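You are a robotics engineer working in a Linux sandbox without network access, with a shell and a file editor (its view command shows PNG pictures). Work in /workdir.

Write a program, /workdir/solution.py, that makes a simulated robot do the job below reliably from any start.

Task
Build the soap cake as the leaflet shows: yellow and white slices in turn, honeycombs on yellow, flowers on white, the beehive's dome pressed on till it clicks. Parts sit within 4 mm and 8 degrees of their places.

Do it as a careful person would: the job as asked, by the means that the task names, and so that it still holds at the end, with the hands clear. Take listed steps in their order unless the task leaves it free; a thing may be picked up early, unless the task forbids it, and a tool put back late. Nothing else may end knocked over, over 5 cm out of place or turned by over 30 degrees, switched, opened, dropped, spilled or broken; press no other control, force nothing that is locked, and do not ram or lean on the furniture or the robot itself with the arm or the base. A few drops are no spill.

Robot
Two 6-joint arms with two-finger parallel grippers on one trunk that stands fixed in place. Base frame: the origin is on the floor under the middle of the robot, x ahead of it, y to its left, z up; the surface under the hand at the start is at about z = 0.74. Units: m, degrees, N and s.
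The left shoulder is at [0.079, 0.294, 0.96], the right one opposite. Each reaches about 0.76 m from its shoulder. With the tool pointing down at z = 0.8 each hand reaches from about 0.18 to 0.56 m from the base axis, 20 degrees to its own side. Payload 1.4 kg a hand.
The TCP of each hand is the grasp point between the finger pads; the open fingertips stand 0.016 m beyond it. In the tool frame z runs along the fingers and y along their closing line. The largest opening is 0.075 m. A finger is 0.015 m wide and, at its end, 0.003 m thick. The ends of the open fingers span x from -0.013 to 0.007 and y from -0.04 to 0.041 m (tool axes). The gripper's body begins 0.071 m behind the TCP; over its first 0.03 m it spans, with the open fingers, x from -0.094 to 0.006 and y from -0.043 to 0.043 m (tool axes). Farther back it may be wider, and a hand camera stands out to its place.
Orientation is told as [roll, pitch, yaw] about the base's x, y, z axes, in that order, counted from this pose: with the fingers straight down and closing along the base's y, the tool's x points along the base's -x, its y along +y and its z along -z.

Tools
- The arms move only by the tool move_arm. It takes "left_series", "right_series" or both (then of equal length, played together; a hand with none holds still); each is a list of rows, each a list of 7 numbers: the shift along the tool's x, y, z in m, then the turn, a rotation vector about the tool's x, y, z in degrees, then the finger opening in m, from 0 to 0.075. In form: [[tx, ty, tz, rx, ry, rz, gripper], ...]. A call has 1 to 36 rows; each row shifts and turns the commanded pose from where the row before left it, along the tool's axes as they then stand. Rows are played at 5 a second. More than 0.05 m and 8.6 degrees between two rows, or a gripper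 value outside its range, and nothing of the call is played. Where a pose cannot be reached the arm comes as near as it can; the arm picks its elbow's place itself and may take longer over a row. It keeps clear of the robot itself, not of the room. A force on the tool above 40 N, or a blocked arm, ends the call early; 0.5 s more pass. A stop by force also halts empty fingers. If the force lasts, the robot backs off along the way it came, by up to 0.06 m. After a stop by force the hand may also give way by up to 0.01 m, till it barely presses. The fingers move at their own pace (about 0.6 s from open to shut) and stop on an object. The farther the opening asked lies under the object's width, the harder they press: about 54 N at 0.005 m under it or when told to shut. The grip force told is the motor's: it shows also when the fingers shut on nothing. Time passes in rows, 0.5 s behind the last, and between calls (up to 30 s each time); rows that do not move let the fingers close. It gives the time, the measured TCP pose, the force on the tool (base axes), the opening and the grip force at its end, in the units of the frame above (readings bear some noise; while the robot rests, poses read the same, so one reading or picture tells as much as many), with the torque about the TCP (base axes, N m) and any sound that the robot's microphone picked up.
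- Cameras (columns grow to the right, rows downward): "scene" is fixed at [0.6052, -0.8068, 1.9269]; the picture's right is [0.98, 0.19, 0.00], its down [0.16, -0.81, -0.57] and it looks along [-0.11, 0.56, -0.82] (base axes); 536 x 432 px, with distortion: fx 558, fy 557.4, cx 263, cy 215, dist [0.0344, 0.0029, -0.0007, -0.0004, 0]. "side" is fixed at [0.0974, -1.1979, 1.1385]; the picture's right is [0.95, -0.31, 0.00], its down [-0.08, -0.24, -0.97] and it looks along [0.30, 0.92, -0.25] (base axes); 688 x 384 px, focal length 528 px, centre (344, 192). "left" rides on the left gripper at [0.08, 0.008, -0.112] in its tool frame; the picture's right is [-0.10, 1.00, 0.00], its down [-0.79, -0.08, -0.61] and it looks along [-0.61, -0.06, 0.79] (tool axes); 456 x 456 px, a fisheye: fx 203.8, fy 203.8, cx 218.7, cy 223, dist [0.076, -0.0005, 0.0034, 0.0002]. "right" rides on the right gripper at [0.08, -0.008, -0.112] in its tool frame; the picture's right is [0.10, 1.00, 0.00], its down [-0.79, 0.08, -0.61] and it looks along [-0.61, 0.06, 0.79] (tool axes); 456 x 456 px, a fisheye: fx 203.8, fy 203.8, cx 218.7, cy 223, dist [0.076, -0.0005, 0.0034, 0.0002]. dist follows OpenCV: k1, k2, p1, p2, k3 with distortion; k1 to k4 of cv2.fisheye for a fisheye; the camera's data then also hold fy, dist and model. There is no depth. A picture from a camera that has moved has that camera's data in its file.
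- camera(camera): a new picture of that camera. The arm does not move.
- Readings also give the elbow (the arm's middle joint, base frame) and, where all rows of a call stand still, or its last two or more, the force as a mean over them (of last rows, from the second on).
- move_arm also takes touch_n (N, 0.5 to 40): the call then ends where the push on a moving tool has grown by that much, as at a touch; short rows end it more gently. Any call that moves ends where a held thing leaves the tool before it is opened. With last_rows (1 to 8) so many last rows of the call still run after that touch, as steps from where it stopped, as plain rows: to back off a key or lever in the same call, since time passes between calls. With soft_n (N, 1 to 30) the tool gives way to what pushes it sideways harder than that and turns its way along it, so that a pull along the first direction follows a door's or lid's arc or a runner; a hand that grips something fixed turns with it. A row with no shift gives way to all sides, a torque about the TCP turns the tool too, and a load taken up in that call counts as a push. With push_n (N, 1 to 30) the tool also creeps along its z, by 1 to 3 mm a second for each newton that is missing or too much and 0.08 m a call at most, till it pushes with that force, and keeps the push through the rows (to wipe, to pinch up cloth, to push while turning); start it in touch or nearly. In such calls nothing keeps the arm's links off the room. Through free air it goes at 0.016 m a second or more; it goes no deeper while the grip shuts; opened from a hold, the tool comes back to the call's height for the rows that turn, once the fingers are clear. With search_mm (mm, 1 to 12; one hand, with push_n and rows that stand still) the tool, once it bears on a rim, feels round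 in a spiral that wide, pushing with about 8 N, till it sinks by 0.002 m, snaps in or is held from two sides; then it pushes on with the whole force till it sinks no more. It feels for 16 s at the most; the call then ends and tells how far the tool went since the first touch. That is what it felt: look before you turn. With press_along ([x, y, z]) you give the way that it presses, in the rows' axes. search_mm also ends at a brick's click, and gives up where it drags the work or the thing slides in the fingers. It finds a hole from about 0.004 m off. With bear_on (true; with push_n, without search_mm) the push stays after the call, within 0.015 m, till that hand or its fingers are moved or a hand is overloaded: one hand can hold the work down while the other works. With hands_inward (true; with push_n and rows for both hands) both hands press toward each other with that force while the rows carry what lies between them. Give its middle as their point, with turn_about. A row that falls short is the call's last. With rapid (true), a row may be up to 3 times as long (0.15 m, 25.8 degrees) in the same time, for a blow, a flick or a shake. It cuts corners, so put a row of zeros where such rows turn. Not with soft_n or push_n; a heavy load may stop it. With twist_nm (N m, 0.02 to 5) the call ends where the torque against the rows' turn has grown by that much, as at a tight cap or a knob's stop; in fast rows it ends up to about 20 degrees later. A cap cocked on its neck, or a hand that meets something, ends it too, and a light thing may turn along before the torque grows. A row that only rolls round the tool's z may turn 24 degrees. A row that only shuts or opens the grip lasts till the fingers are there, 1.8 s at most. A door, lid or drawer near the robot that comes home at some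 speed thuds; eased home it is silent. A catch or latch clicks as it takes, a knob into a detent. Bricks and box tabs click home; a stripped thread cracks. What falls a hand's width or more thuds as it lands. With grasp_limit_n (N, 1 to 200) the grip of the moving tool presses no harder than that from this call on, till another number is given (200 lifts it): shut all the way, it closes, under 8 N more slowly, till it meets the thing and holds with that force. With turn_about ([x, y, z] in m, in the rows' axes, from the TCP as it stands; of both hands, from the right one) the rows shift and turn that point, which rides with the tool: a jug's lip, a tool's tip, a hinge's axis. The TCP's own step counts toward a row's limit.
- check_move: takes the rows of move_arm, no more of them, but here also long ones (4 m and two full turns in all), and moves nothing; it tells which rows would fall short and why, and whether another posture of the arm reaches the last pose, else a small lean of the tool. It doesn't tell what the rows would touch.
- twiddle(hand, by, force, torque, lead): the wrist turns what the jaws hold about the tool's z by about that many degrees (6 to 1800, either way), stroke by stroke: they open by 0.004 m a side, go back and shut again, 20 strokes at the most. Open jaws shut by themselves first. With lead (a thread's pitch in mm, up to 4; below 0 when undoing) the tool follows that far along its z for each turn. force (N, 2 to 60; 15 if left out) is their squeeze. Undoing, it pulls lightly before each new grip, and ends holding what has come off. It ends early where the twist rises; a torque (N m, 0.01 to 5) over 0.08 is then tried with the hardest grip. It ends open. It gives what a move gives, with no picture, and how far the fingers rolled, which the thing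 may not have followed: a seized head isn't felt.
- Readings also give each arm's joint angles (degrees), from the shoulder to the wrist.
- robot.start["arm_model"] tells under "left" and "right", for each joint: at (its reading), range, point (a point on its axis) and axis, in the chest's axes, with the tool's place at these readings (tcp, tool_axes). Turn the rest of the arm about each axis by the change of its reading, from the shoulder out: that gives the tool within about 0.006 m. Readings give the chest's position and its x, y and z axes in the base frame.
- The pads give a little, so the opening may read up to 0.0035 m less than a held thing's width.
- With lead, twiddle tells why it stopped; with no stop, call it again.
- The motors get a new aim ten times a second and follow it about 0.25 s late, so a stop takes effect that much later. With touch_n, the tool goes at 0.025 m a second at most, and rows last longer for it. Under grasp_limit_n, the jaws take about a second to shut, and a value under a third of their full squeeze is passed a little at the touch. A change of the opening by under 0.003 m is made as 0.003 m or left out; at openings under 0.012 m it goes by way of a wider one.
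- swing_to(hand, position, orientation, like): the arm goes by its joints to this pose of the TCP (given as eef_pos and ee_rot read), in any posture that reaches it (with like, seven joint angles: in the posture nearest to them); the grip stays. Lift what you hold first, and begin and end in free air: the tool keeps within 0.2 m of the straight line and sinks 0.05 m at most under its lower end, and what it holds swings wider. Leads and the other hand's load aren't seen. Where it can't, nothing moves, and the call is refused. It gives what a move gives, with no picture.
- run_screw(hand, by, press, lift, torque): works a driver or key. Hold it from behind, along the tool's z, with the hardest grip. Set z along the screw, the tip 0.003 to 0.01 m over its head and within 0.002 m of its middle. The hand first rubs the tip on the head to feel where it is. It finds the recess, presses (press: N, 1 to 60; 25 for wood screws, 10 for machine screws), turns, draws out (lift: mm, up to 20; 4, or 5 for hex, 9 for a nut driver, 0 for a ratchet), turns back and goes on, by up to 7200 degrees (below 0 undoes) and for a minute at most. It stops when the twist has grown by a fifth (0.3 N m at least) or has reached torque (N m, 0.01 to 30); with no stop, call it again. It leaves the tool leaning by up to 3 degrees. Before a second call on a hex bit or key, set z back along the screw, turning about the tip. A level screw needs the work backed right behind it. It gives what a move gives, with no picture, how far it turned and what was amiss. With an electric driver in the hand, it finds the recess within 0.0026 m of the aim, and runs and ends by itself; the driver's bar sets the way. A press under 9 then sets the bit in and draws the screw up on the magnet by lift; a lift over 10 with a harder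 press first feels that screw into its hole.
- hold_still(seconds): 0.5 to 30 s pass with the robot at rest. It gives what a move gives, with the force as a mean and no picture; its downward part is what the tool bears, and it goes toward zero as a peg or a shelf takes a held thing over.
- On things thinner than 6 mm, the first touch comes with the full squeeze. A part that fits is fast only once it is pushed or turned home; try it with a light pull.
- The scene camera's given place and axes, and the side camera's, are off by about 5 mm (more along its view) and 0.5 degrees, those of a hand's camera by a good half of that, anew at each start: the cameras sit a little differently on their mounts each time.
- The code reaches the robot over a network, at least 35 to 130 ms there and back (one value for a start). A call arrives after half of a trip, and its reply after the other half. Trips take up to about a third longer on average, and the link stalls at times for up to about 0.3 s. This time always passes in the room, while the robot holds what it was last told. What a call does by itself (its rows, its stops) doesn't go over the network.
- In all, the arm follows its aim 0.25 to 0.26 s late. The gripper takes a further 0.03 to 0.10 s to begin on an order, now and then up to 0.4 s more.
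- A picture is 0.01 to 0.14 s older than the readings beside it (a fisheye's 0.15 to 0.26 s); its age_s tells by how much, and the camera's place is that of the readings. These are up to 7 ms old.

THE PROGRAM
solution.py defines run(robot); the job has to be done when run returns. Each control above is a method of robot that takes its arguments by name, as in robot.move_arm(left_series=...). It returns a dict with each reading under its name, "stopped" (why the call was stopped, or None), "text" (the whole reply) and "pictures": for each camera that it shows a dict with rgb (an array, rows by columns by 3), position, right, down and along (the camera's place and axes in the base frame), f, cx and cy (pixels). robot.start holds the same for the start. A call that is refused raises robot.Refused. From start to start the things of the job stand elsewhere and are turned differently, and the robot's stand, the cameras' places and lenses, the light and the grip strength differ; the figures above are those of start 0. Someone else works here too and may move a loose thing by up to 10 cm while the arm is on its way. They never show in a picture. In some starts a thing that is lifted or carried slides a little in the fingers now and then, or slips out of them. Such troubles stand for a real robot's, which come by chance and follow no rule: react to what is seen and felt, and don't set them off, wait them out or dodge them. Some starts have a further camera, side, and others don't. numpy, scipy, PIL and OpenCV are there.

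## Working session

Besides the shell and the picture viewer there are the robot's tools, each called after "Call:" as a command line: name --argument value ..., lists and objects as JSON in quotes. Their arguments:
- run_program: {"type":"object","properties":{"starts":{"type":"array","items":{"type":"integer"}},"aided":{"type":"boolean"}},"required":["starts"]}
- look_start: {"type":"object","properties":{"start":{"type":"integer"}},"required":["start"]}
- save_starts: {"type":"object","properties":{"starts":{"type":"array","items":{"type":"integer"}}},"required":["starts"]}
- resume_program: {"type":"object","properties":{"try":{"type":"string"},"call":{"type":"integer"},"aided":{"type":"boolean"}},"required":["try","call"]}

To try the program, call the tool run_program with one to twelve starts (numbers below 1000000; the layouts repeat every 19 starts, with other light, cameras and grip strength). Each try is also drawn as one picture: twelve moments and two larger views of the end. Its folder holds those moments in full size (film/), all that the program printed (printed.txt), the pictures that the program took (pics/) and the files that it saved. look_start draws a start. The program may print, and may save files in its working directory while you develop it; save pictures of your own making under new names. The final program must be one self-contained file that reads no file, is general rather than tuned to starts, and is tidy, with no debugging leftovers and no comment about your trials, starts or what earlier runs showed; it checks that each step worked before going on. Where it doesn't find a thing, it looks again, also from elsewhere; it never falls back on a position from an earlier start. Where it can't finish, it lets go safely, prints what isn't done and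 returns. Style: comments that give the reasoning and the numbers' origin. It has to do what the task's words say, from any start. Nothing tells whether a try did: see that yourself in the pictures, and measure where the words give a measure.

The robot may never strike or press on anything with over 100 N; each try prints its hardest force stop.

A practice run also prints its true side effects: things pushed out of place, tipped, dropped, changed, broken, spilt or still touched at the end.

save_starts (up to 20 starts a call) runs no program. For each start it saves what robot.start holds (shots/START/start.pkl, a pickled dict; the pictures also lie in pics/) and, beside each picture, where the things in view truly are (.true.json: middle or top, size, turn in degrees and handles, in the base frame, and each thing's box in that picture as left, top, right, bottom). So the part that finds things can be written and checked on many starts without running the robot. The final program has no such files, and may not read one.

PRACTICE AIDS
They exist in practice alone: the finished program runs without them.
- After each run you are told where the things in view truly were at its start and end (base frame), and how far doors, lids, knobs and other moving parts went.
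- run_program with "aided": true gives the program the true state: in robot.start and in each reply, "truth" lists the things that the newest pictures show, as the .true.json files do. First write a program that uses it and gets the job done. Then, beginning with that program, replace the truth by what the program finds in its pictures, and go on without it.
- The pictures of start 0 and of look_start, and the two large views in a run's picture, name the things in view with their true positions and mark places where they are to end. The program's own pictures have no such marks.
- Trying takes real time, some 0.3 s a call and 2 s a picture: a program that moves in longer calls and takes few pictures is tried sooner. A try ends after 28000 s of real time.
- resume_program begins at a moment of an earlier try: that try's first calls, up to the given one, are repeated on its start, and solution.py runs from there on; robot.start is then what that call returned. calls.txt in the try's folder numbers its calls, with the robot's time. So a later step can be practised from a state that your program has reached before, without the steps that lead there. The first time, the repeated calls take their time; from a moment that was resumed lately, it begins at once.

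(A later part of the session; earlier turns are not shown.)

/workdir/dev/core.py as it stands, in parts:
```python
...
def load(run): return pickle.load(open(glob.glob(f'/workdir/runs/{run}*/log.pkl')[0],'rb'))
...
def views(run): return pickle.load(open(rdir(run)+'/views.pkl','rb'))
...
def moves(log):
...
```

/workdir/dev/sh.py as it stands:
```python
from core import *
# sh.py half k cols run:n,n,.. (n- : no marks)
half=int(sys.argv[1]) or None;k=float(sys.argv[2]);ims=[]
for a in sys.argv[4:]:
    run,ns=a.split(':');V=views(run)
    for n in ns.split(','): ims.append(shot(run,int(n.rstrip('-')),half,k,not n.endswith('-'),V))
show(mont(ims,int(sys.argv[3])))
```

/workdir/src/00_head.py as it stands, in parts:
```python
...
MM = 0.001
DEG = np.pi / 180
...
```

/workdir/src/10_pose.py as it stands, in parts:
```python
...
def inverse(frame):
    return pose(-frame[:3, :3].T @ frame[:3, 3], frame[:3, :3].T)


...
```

```bash
cd /workdir && sed -n '/^391 /,/^410 /p' runs/013_start3/trace.txt | cut -c1-120; sed -n '/^312 /,/^361 /p' runs/013_start12/trace.txt | grep -v "  z "; sed -n '/^130 /,/^139 /p;/^302 /,/^317 /p' runs/013_start2/trace.txt | cut -c1-160; cd dev; python - <<'E'
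from core import *
for r,a,b in (('013_start3',388,402),('013_start12',312,330),('013_start2',126,140),('013_start2',300,317)): print([n for n in views(r) if a<=n<=b])
E
```

```text
391     z 92.7 miss [0.6 4.2 -5.5] lead [1.3 -0.8 -1.7] F [0 1 1]
392    held False moved [-0.0 0.0 -0.0 0.0 0.0 -0.0]
393     z 86.6 miss [0.8 5.1 -3.0] lead [1.8 1.7 -3.2] F [-1 -0 4]
394     z 101.6 miss [0.6 3.6 5.5] lead [1.8 1.7 -3.2] F [-3 -2 -3]
395     z 92.6 miss [0.5 4.4 -1.3] lead [2.1 4.4 -4.0] F [-1 -2 1]
396    held False moved [-0.0 0.0 -0.0 0.0 0.0 -0.0]
397     z 86.6 miss [0.2 4.7 -3.6] lead [2.2 6.7 -5.8] F [-2 -2 2]
398     z 101.6 miss [-0.2 3.7 7.6] lead [2.2 6.7 -5.8] F [-0 -2 -2]
399     z 92.6 miss [0.2 2.8 3.0] lead [2.3 8.4 -4.0] F [5 -4 3]
400    held False moved [-0.0 0.0 -0.0 0.0 0.0 -0.0]
401     z 86.6 miss [0.4 3.8 -2.8] lead [2.5 10.3 -5.4] F [3 -4 6]
402     z 101.6 miss [0.7 2.0 8.4] lead [2.5 10.3 -5.4] F [2 -3 -4]
403     z 92.6 miss [0.9 1.5 2.6] lead [3.0 11.2 -3.9] F [2 -4 -1]
404    held False moved [-0.0 0.0 -0.0 0.0 0.0 -0.0]
405     z 86.6 miss [0.5 1.6 -2.6] lead [3.3 12.0 -5.2] F [4 -3 4]
406     z 101.6 miss [-0.1 -1.4 8.0] lead [3.3 12.0 -5.2] F [-0 -3 -3]
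407     z 92.6 miss [-0.2 -1.4 -0.2] lead [3.2 11.2 -5.3] F [-7 0 0]
408    held True moved [0.3 -1.6 -0.0 -1.1 -0.2 -0.9]
409     z 85.8 miss [-1.1 -1.8 -3.0] lead [2.6 10.3 -6.8] F [-2 -1 3]
410     z 100.8 miss [-1.4 -2.2 8.3] lead [2.6 10.3 -6.8] F [-1 -2 -3]
312    held True moved [0.7 -0.6 -0.0 -2.1 -0.4 0.5]
312  DELIVER seat 8 [484 52 754] head 0 tilt 23 slack 50
314    held True moved [-0.3 -0.2 -0.3 -0.0 -0.0 0.2]
318    held True moved [-0.2 -0.1 -0.1 0.1 0.1 -0.1]
319    sink
321    sunk True [1.9 -0.7 -0.8]
322    held True moved [-0.1 0.0 -0.2 0.1 0.0 -0.0]
323    fingers 61.0 -> 61.1, 0 N
325  PLACED [-2.0 1.1 1.9] yaw 0.0 lean 0.0 trust 4
325 FETCH hive base [482 54 756] lean 0 left w 53 floor 44 head 91 tilt -0 slack 22
327 SETBACK the hive base is not seen where it was
328    fingers 75.0 -> 74.9, 0 N
329 FETCH hive base [482 54 756] lean 0 left w 53 floor 44 head 91 tilt -0 slack 22
337    fingers 0.0 -> 52.8, 57 N
339    held True moved [-0.5 0.0 1.0 0.5 0.8 -0.2]
339  DELIVER seat 8 [484 52 754] head 91 tilt 0 slack 22
341    held True moved [-0.0 0.3 0.0 0.6 0.1 0.2]
345    held True moved [-0.0 0.3 0.2 -0.1 0.0 -0.0]
349    held True moved [-0.1 0.1 0.2 0.1 0.1 0.0]
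353    held True moved [0.1 0.2 -0.0 0.1 -0.1 0.1]
354    sink
358    sunk True [1.0 1.3 -2.9]
359    held True moved [0.0 -0.1 0.1 -0.3 -0.0 -0.1]
360    fingers 61.0 -> 60.7, 0 N
362  PLACED [-0.8 -2.3 4.1] yaw -0.0 lean 0.1 trust 4
362 FETCH hive base [484 50 758] lean 0 left w 53 floor 44 head 90 tilt -0 slack 20
370    fingers 0.0 -> 52.8, 57 N
372    held True moved [-1.4 -1.6 0.0 -0.6 1.6 1.1]
372  DELIVER seat 8 [484 53 754] head 90 tilt -2 slack 24
374    held True moved [0.0 0.3 0.2 0.4 -0.0 0.1]
378    held True moved [-0.1 -0.0 -0.0 -0.1 0.1 0.1]
382    held True moved [0.0 0.0 0.0 -0.1 0.0 0.0]
383    sink
386    sunk True [2.1 1.9 -2.3]
387    held True moved [-0.1 0.0 0.1 -0.2 0.1 -0.1]
388    fingers 61.0 -> 61.1, 0 N
390  PLACED [-1.3 -2.6 3.9] yaw -0.0 lean 0.6 trust 4
390 FETCH hive base [483 50 758] lean 1 left w 53 floor 44 head 75 tilt 15 slack 24
398    fingers 0.0 -> 52.8, 57 N
400    held True moved [-0.4 -0.1 0.3 0.4 0.6 0.2]
400  DELIVER seat 8 [484 53 754] head 45 tilt 16 slack 32
402    held True moved [-0.2 -0.0 -0.6 -0.3 0.0 0.4]
406    held True moved [-0.1 0.1 -0.3 0.1 -0.0 0.0]
407    sink
409    sunk True [2.5 1.0 -1.0]
410    held True moved [0.0 0.1 -0.1 0.1 -0.0 0.0]
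411    fingers 61.0 -> 60.7, 0 N
413  PLACED [-2.3 -1.0 2.3] yaw 0.0 lean 0.4 trust 4
413 FETCH hive base [482 51 756] lean 0 left w 53 floor 44 head 91 tilt 0 slack 22
415 SETBACK the hive base is not seen where it was
416    fingers 75.0 -> 74.6, 0 N
417 FETCH hive base [482 52 756] lean 0 left w 53 floor 44 head 91 tilt 0 slack 22
419 SETBACK the hive base is not seen where it was
420    fingers 75.0 -> 74.6, 0 N
422 END yellow slice [0.9 -0.2 0.1] yaw -0.2 lean 0.3
422 END white slice [0.2 -0.4 0.2] yaw 0.1 lean 0.6
422 END yellow slice [-0.8 -0.0 0.3] yaw -0.7 lean 0.2
422 END white slice [-0.2 -0.6 0.1] yaw 0.1 lean 0.3
422 END yellow slice [-0.2 -0.6 0.2] yaw 0.0 lean 0.2
422 END white slice [-0.3 0.0 0.2] yaw -0.4 lean 0.2
422 END yellow slice [0.8 0.2 -0.0] yaw -0.1 lean 0.2
422 END white slice [1.2 -0.2 -0.1] yaw -0.6 lean 0.2
302 SETBACK the right arm stopped: stopped in row 6 (right hand): the held thing left the tool; the commanded pose is now the measured one
303    fingers 12.0 -> 12.1, 0 N
317 FOUND 4 4444 4441 4 1 1 4 4442 4444
[388, 392, 396, 400]
[312, 314, 318, 322, 325, 327]
[126, 135, 137, 139]
[307, 309, 311, 313, 315, 317]
```

```bash
cd /workdir/dev && python sh.py 110 2.6 3 013_start3:388,392,400- 013_start12:318,325,327 && sed -n '/^124 /,/^139 /p;/^297 /,/^303 /p' ../runs/013_start2/trace.txt | cut -c1-160
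```

```text
124     z 90.1 miss [3.4 1.0 1.8] lead [2.4 0.7 1.3] F [5 -1 0]
125     z 79.1 miss [-0.3 1.4 -3.0] lead [2.2 1.7 -0.8] F [-0 -0 2]
127     z 48.7 miss [-0.5 0.4 -1.5] lead [1.8 1.9 -1.9] F [0 -2 1]
128     z 44.7 miss [-0.8 0.0 -0.2] lead [1.3 2.0 -2.1] F [-1 -0 2]
129    fingers 0.0 -> 54.3, 50 N
131 SETBACK the left arm stopped: stopped in row 6 (left hand): the held thing left the tool; the commanded pose is now the measured one
132    fingers 16.8 -> 16.9, 0 N
139 FOUND 4 4441 4442 4 1 1 4 4442 4444
```

View /workdir/v/a.png

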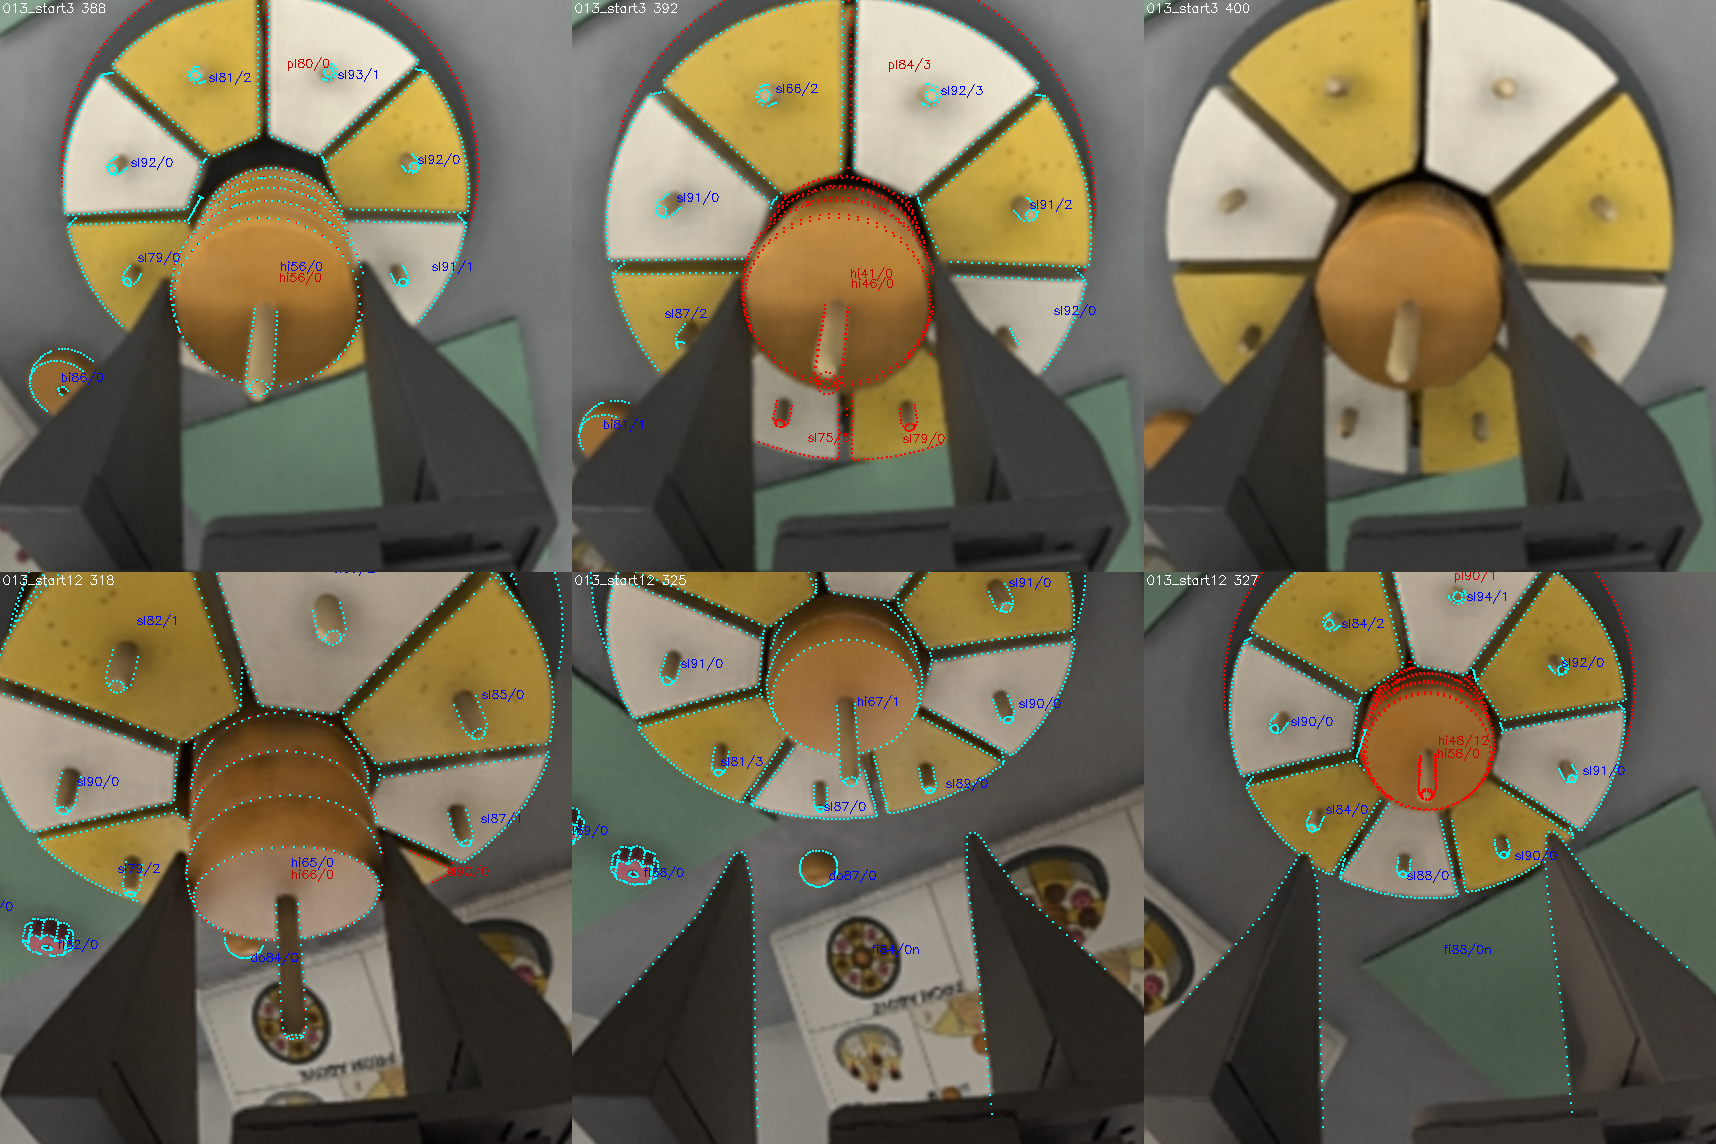

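```bash
cd /workdir/dev && python sh.py 75 5 3 013_start3:359,373,373- && cat parfit.py
```

```text
from core import *
def parfit(build,G,sig,groups,iters=4,reach=(2,1.5,1,.8,.8,.8),verbose=True):
    """groups: list of dict(frame, doubt, prior(frame), obs=[(view,key,others)]); build(G,key)->Shape"""
    names=list(sig);G0=dict(G)
    for it in range(iters):
        cache={}
        def shapes(key):
            if key not in cache:
                S=build(G,key);D=[]
                for n in names:
                    for e in (1e-4,-1e-4):
                        S2=build({**G,n:G[n]+e},key)
                        if S2.points.shape==S.points.shape: D.append((S2.points-S.points)/e);break
                    else: D.append(S.points*0)
                cache[key]=S,np.array(D)
            return cache[key]
        A=np.diag([1/sig[n]**2 for n in names]);b=A@np.array([G0[n]-G[n] for n in names]);keep=[];sc=[]
        for g in groups:
            Hn=np.zeros((6+len(names),)*2);bn=np.zeros(6+len(names));P=np.linalg.inv(g['doubt']);Hn[:6,:6]=P;bn[:6]=P@twist_between(g['frame'],g['prior'])
            for v,key,others,*rel in g['obs']:
                S,D=shapes(key);X=g['frame']@rel[0] if rel else g['frame'];o=Outline(v,S,X,others)
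                if o.size<20: continue
                r=reach[min(it,len(reach)-1)];gaps,clear=o.gaps(r);w=o.weights*clear/(1+(gaps/(.6*r))**2)**2*o.WORTH/o.BLUR**2/np.sqrt(150*o.size)
                R=o.rates(g['frame'][:3,3]);J=np.hstack([R,np.einsum('pnk,nk->np',D[:,o.index]@X[:3,:3].T,R[:,3:])])
                Hn+=J.T*w@J;bn+=J.T@(w*gaps);sc.append(o.weights@(clear*np.exp(-gaps**2))/o.weights.sum())
            K=np.linalg.solve(Hn[:6,:6],np.c_[Hn[:6,6:],bn[:6]]);A+=Hn[6:,6:]-Hn[6:,:6]@K[:,:-1];b+=bn[6:]-Hn[6:,:6]@K[:,-1];keep.append(K)
        d=np.linalg.solve(A,b)
        for n,x in zip(names,d): G[n]+=x
        for g,K in zip(groups,keep): g['frame']=nudged(g['frame'],K[:,-1]-K[:,:-1]@d)
        if verbose: print('score %.3f'%np.mean(sc),end='; ')
    sd=np.sqrt(np.diag(np.linalg.inv(A)))
    print({n:'%.2f(%.2f)'%(G[n],s) for n,s in zip(names,sd)})
    return G
```

View /workdir/v/a.png

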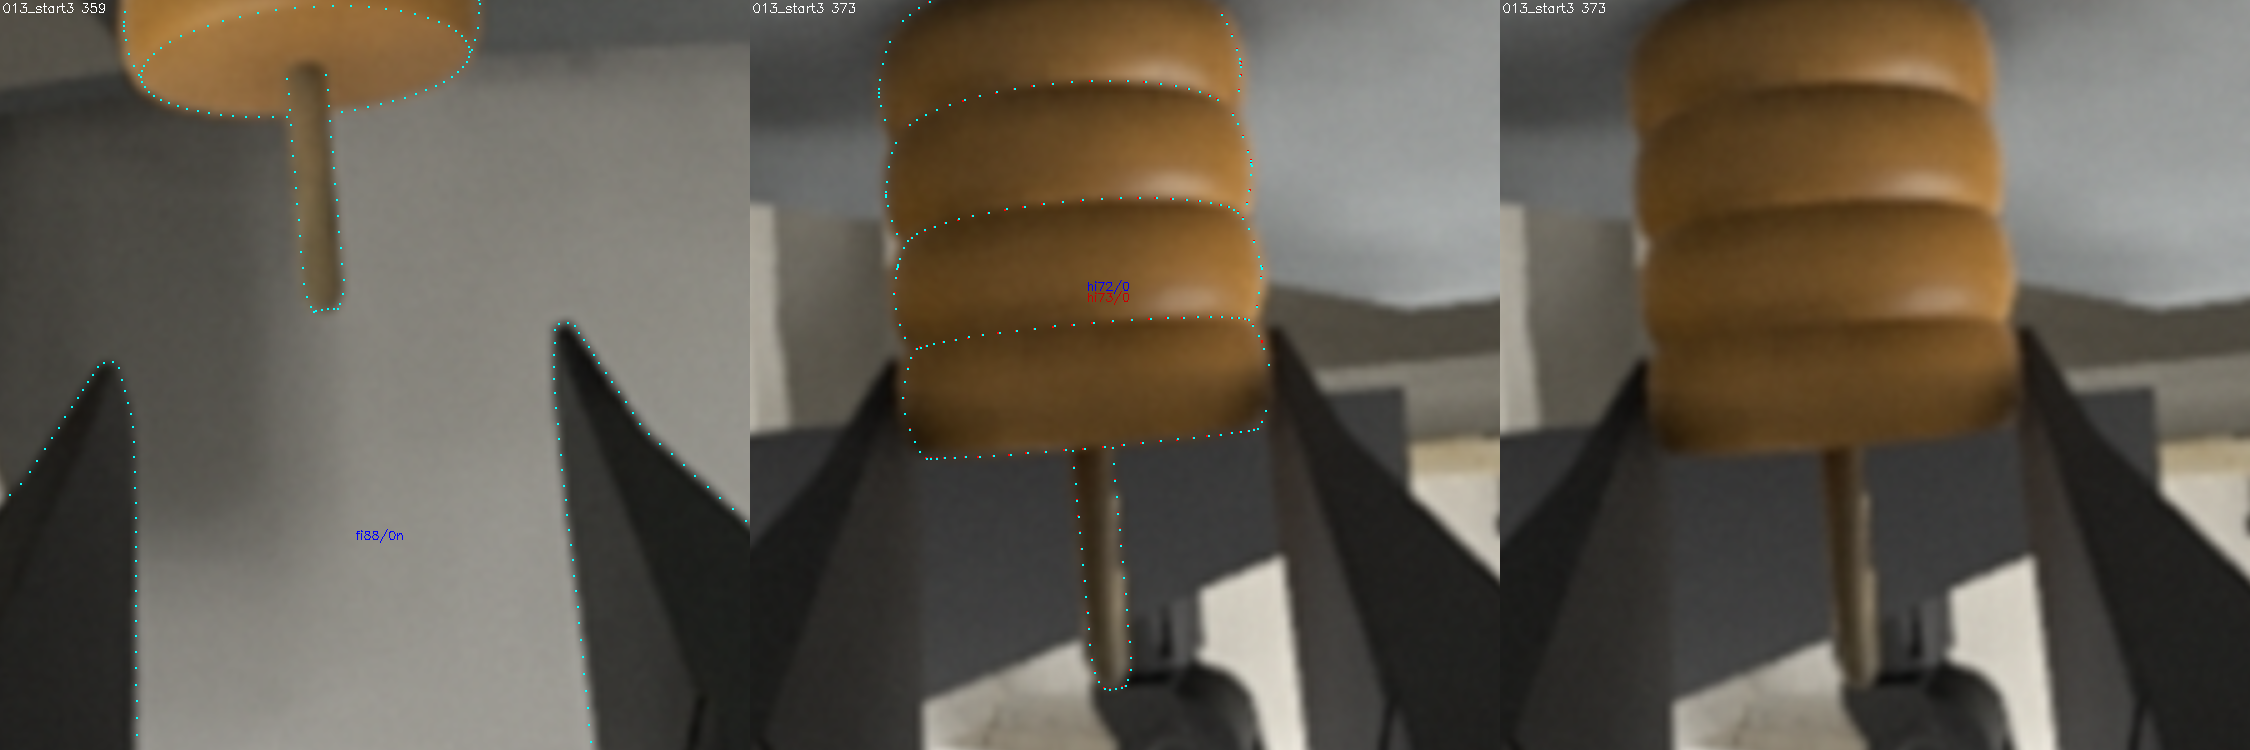

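```bash
cd /workdir/dev && python - <<'E'
from core import *
last=None
for n,s,c,q,kw,r in moves(load('013_start3')):
    if 386<n<412: print(n,'c',c.round(1),'c-q',c-q,r['left_ft_force'],r['left_wrist_torque'])
V=views('013_start3')
for n in (373,376,381,386,388,392,400,408):
    T=V[n]['things'];p=[t for t in T if t[0]=='plate'][0];h=[t for t in T if t[0]=='hive base'][0];o=inverse(p[1])@h[1];print(n,o[:3,3]/MM,o[:2,2]/DEG,(inverse(V[n]['tool'])@h[1])[:3,3]/MM)
E
```

```text
387 c [-21.2  53.5 -39.1 -14.8   9.3 -95.7] c-q [ 0.17 -0.05  0.18 -0.56  0.98 -0.41] [1.0, -0.2, 0.5] [0.04, 0.02, -0.01]
389 c [-20.9  53.6 -36.6 -17.5   9.6 -95.8] c-q [ 0.18 -0.09 -0.33 -0.19  0.96 -0.39] [4.5, -1.9, -1.8] [0.03, 0.03, -0.02]
390 c [-21.1  54.8 -36.8 -18.6   9.6 -96. ] c-q [ 0.12  0.01  0.08 -0.27  0.94 -0.52] [-3.5, -0.3, -1.2] [0.01, 0.01, -0.04]
391 c [-21.4  55.6 -31.8 -24.4   9.6 -96.2] c-q [ 0.    0.42 -0.17 -0.34 -0.66 -0.51] [0.0, 0.7, 0.6] [-0.07, 0.06, 0.03]
393 c [-21.1  55.9 -30.2 -26.2   9.5 -95.9] c-q [ 0.06  0.64 -0.45  0.09 -0.75 -0.13] [-1.4, -0.4, 4.2] [0.02, 0.01, -0.04]
394 c [-20.6  55.1 -31.7 -23.8   9.6 -95.6] c-q [ 0.2  -0.05 -0.51  0.64 -0.95  0.08] [-2.6, -1.6, -2.7] [-0.06, 0.01, 0.03]
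395 c [-20.6  55.5 -30.6 -25.3   9.6 -95.5] c-q [ 0.29  0.09  0.35 -0.37 -1.14  0.13] [-0.6, -1.6, 0.7] [-0.08, 0.08, -0.01]
397 c [-20.2  55.8 -29.4 -26.7   9.4 -95.2] c-q [ 0.25  0.21  0.51 -0.56 -1.97  0.28] [-1.5, -1.6, 1.9] [-0.03, 0.09, 0.07]
398 c [-19.9  54.9 -30.6 -24.5   9.5 -94.9] c-q [ 0.36 -0.54  0.1   0.64 -2.03  0.42] [-0.3, -1.7, -2.4] [-0.2, 0.03, 0.0]
399 c [-20.   55.4 -29.6 -26.    9.5 -94.9] c-q [ 0.2   0.09 -0.08  0.37 -2.21  0.32] [5.0, -3.9, 2.7] [-0.05, -0.01, 0.04]
401 c [-19.7  55.4 -28.8 -26.9   9.3 -94.7] c-q [ 0.15  0.04  0.43 -0.21 -3.05  0.24] [3.4, -4.1, 5.8] [-0.03, 0.02, 0.03]
402 c [-19.5  54.6 -30.2 -24.6   9.4 -94.4] c-q [ 0.29 -0.38 -0.63  1.3  -2.7   0.28] [1.6, -3.3, -3.6] [-0.22, -0.01, 0.03]
403 c [-19.5  55.  -29.2 -26.1   9.3 -94.4] c-q [ 0.31  0.03 -0.33  0.61 -2.67  0.22] [1.5, -4.1, -0.6] [-0.16, 0.05, 0.02]
405 c [-19.4  55.3 -28.7 -26.9   9.3 -94.3] c-q [ 0.35  0.3  -0.09  0.13 -2.81  0.32] [3.5, -2.9, 4.3] [-0.03, 0.02, -0.01]
406 c [-19.2  54.6 -30.4 -24.4   9.3 -94.2] c-q [ 0.27 -0.3  -0.65  1.11 -2.36  0.29] [-0.2, -3.1, -3.4] [-0.2, 0.01, 0.01]
407 c [-19.3  55.  -29.3 -25.9   9.3 -94.2] c-q [ 0.29 -0.01  0.31 -0.2  -2.4   0.22] [-7.1, 0.1, 0.1] [-0.16, 0.08, 0.04]
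409 c [-18.8  56.  -28.8 -27.1  10.8 -93.7] c-q [ 0.32  0.53  0.03 -0.25 -1.97  0.5 ] [-2.4, -1.3, 3.3] [-0.03, 0.04, 0.03]
410 c [-18.9  55.3 -30.3 -24.8  11.  -93.8] c-q [ 0.29 -0.17 -0.49  0.96 -1.64  0.35] [-1.2, -2.0, -2.6] [-0.18, 0.02, -0.01]
411 c [-19.   55.8 -29.3 -26.3  10.9 -93.8] c-q [ 0.22  0.49 -0.59  0.62 -1.78  0.39] [4.4, -3.1, 5.1] [0.01, 0.04, 0.0]
373 [-248.44  -54.06    0.48] [-0.62 -0.87] [44.31 -0.15 39.57]
376 [-248.05  -53.78    0.53] [-0.06  0.32] [105.51  -0.13  81.95]
381 [-249.34  -53.24    5.84] [-0.13  0.53] [-13.58   1.88 115.67]
386 [-250.02  -55.07   28.59] [-0.35  1.69] [-7.08  0.88 59.06]
388 [-3.61  1.94 82.11] [-0.03 -1.48] [-6.76  0.94 59.06]
392 [-0.9  -5.05 38.59] [0.15 0.65] [-6.76  0.94 59.05]
400 [-0.44 -3.64 30.45] [0.59 2.2 ] [-6.75  0.94 59.05]
408 [ 0.5   2.58 34.16] [0.02 0.8 ] [-7.86  0.78 58.13]
```

```bash
cd /workdir && wc -l src/*.py dev/*.py && cat mk.sh
```

```text
    19 src/00_head.py
   161 src/10_pose.py
   136 src/20_shapes.py
    58 src/22_parts.py
    40 src/23_kinds.py
    52 src/24_gripper.py
    32 src/25_holds.py
   226 src/30_view.py
    60 src/35_topmap.py
   165 src/40_belief.py
   121 src/50_hand.py
   164 src/60_scene.py
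   133 src/70_plan.py
   221 src/80_job.py
    37 dev/base0.py
    68 dev/base1.py
    46 dev/cam.py
    74 dev/core.py
    30 dev/e0.py
    57 dev/e1.py
    38 dev/e2.py
    23 dev/e3.py
    13 dev/e4.py
    19 dev/e5.py
    15 dev/e6.py
    28 dev/f1.py
    19 dev/f10.py
    21 dev/f11.py
    18 dev/f2.py
    22 dev/f3.py
    14 dev/f4.py
    11 dev/f5.py
    21 dev/f6.py
    14 dev/f7.py
     9 dev/f8.py
    11 dev/f9.py
    20 dev/j1.py
    27 dev/k0.py
    31 dev/kin.py
    17 dev/ld.py
    33 dev/parfit.py
    14 dev/plot.py
    62 dev/rec.py
     5 dev/setg.py
     7 dev/sh.py
    10 dev/t1.py
    17 dev/x_fr.py
     0 dev/x_none.py
    18 dev/x_survey.py
     2 dev/x_sv.py
  2459 total
#!/bin/bash
# mk.sh [dev files...] : builds solution.py
cd /workdir; cat src/*.py > solution.py
if [ $# -gt 0 ]; then sed -i 's/^def run(robot):/def job(robot):/' solution.py; for f in "$@"; do cat dev/$f >> solution.py; done; cat dev/rec.py >> solution.py; fi
python -c "import ast;ast.parse(open('solution.py').read())" && wc -l solution.py
```

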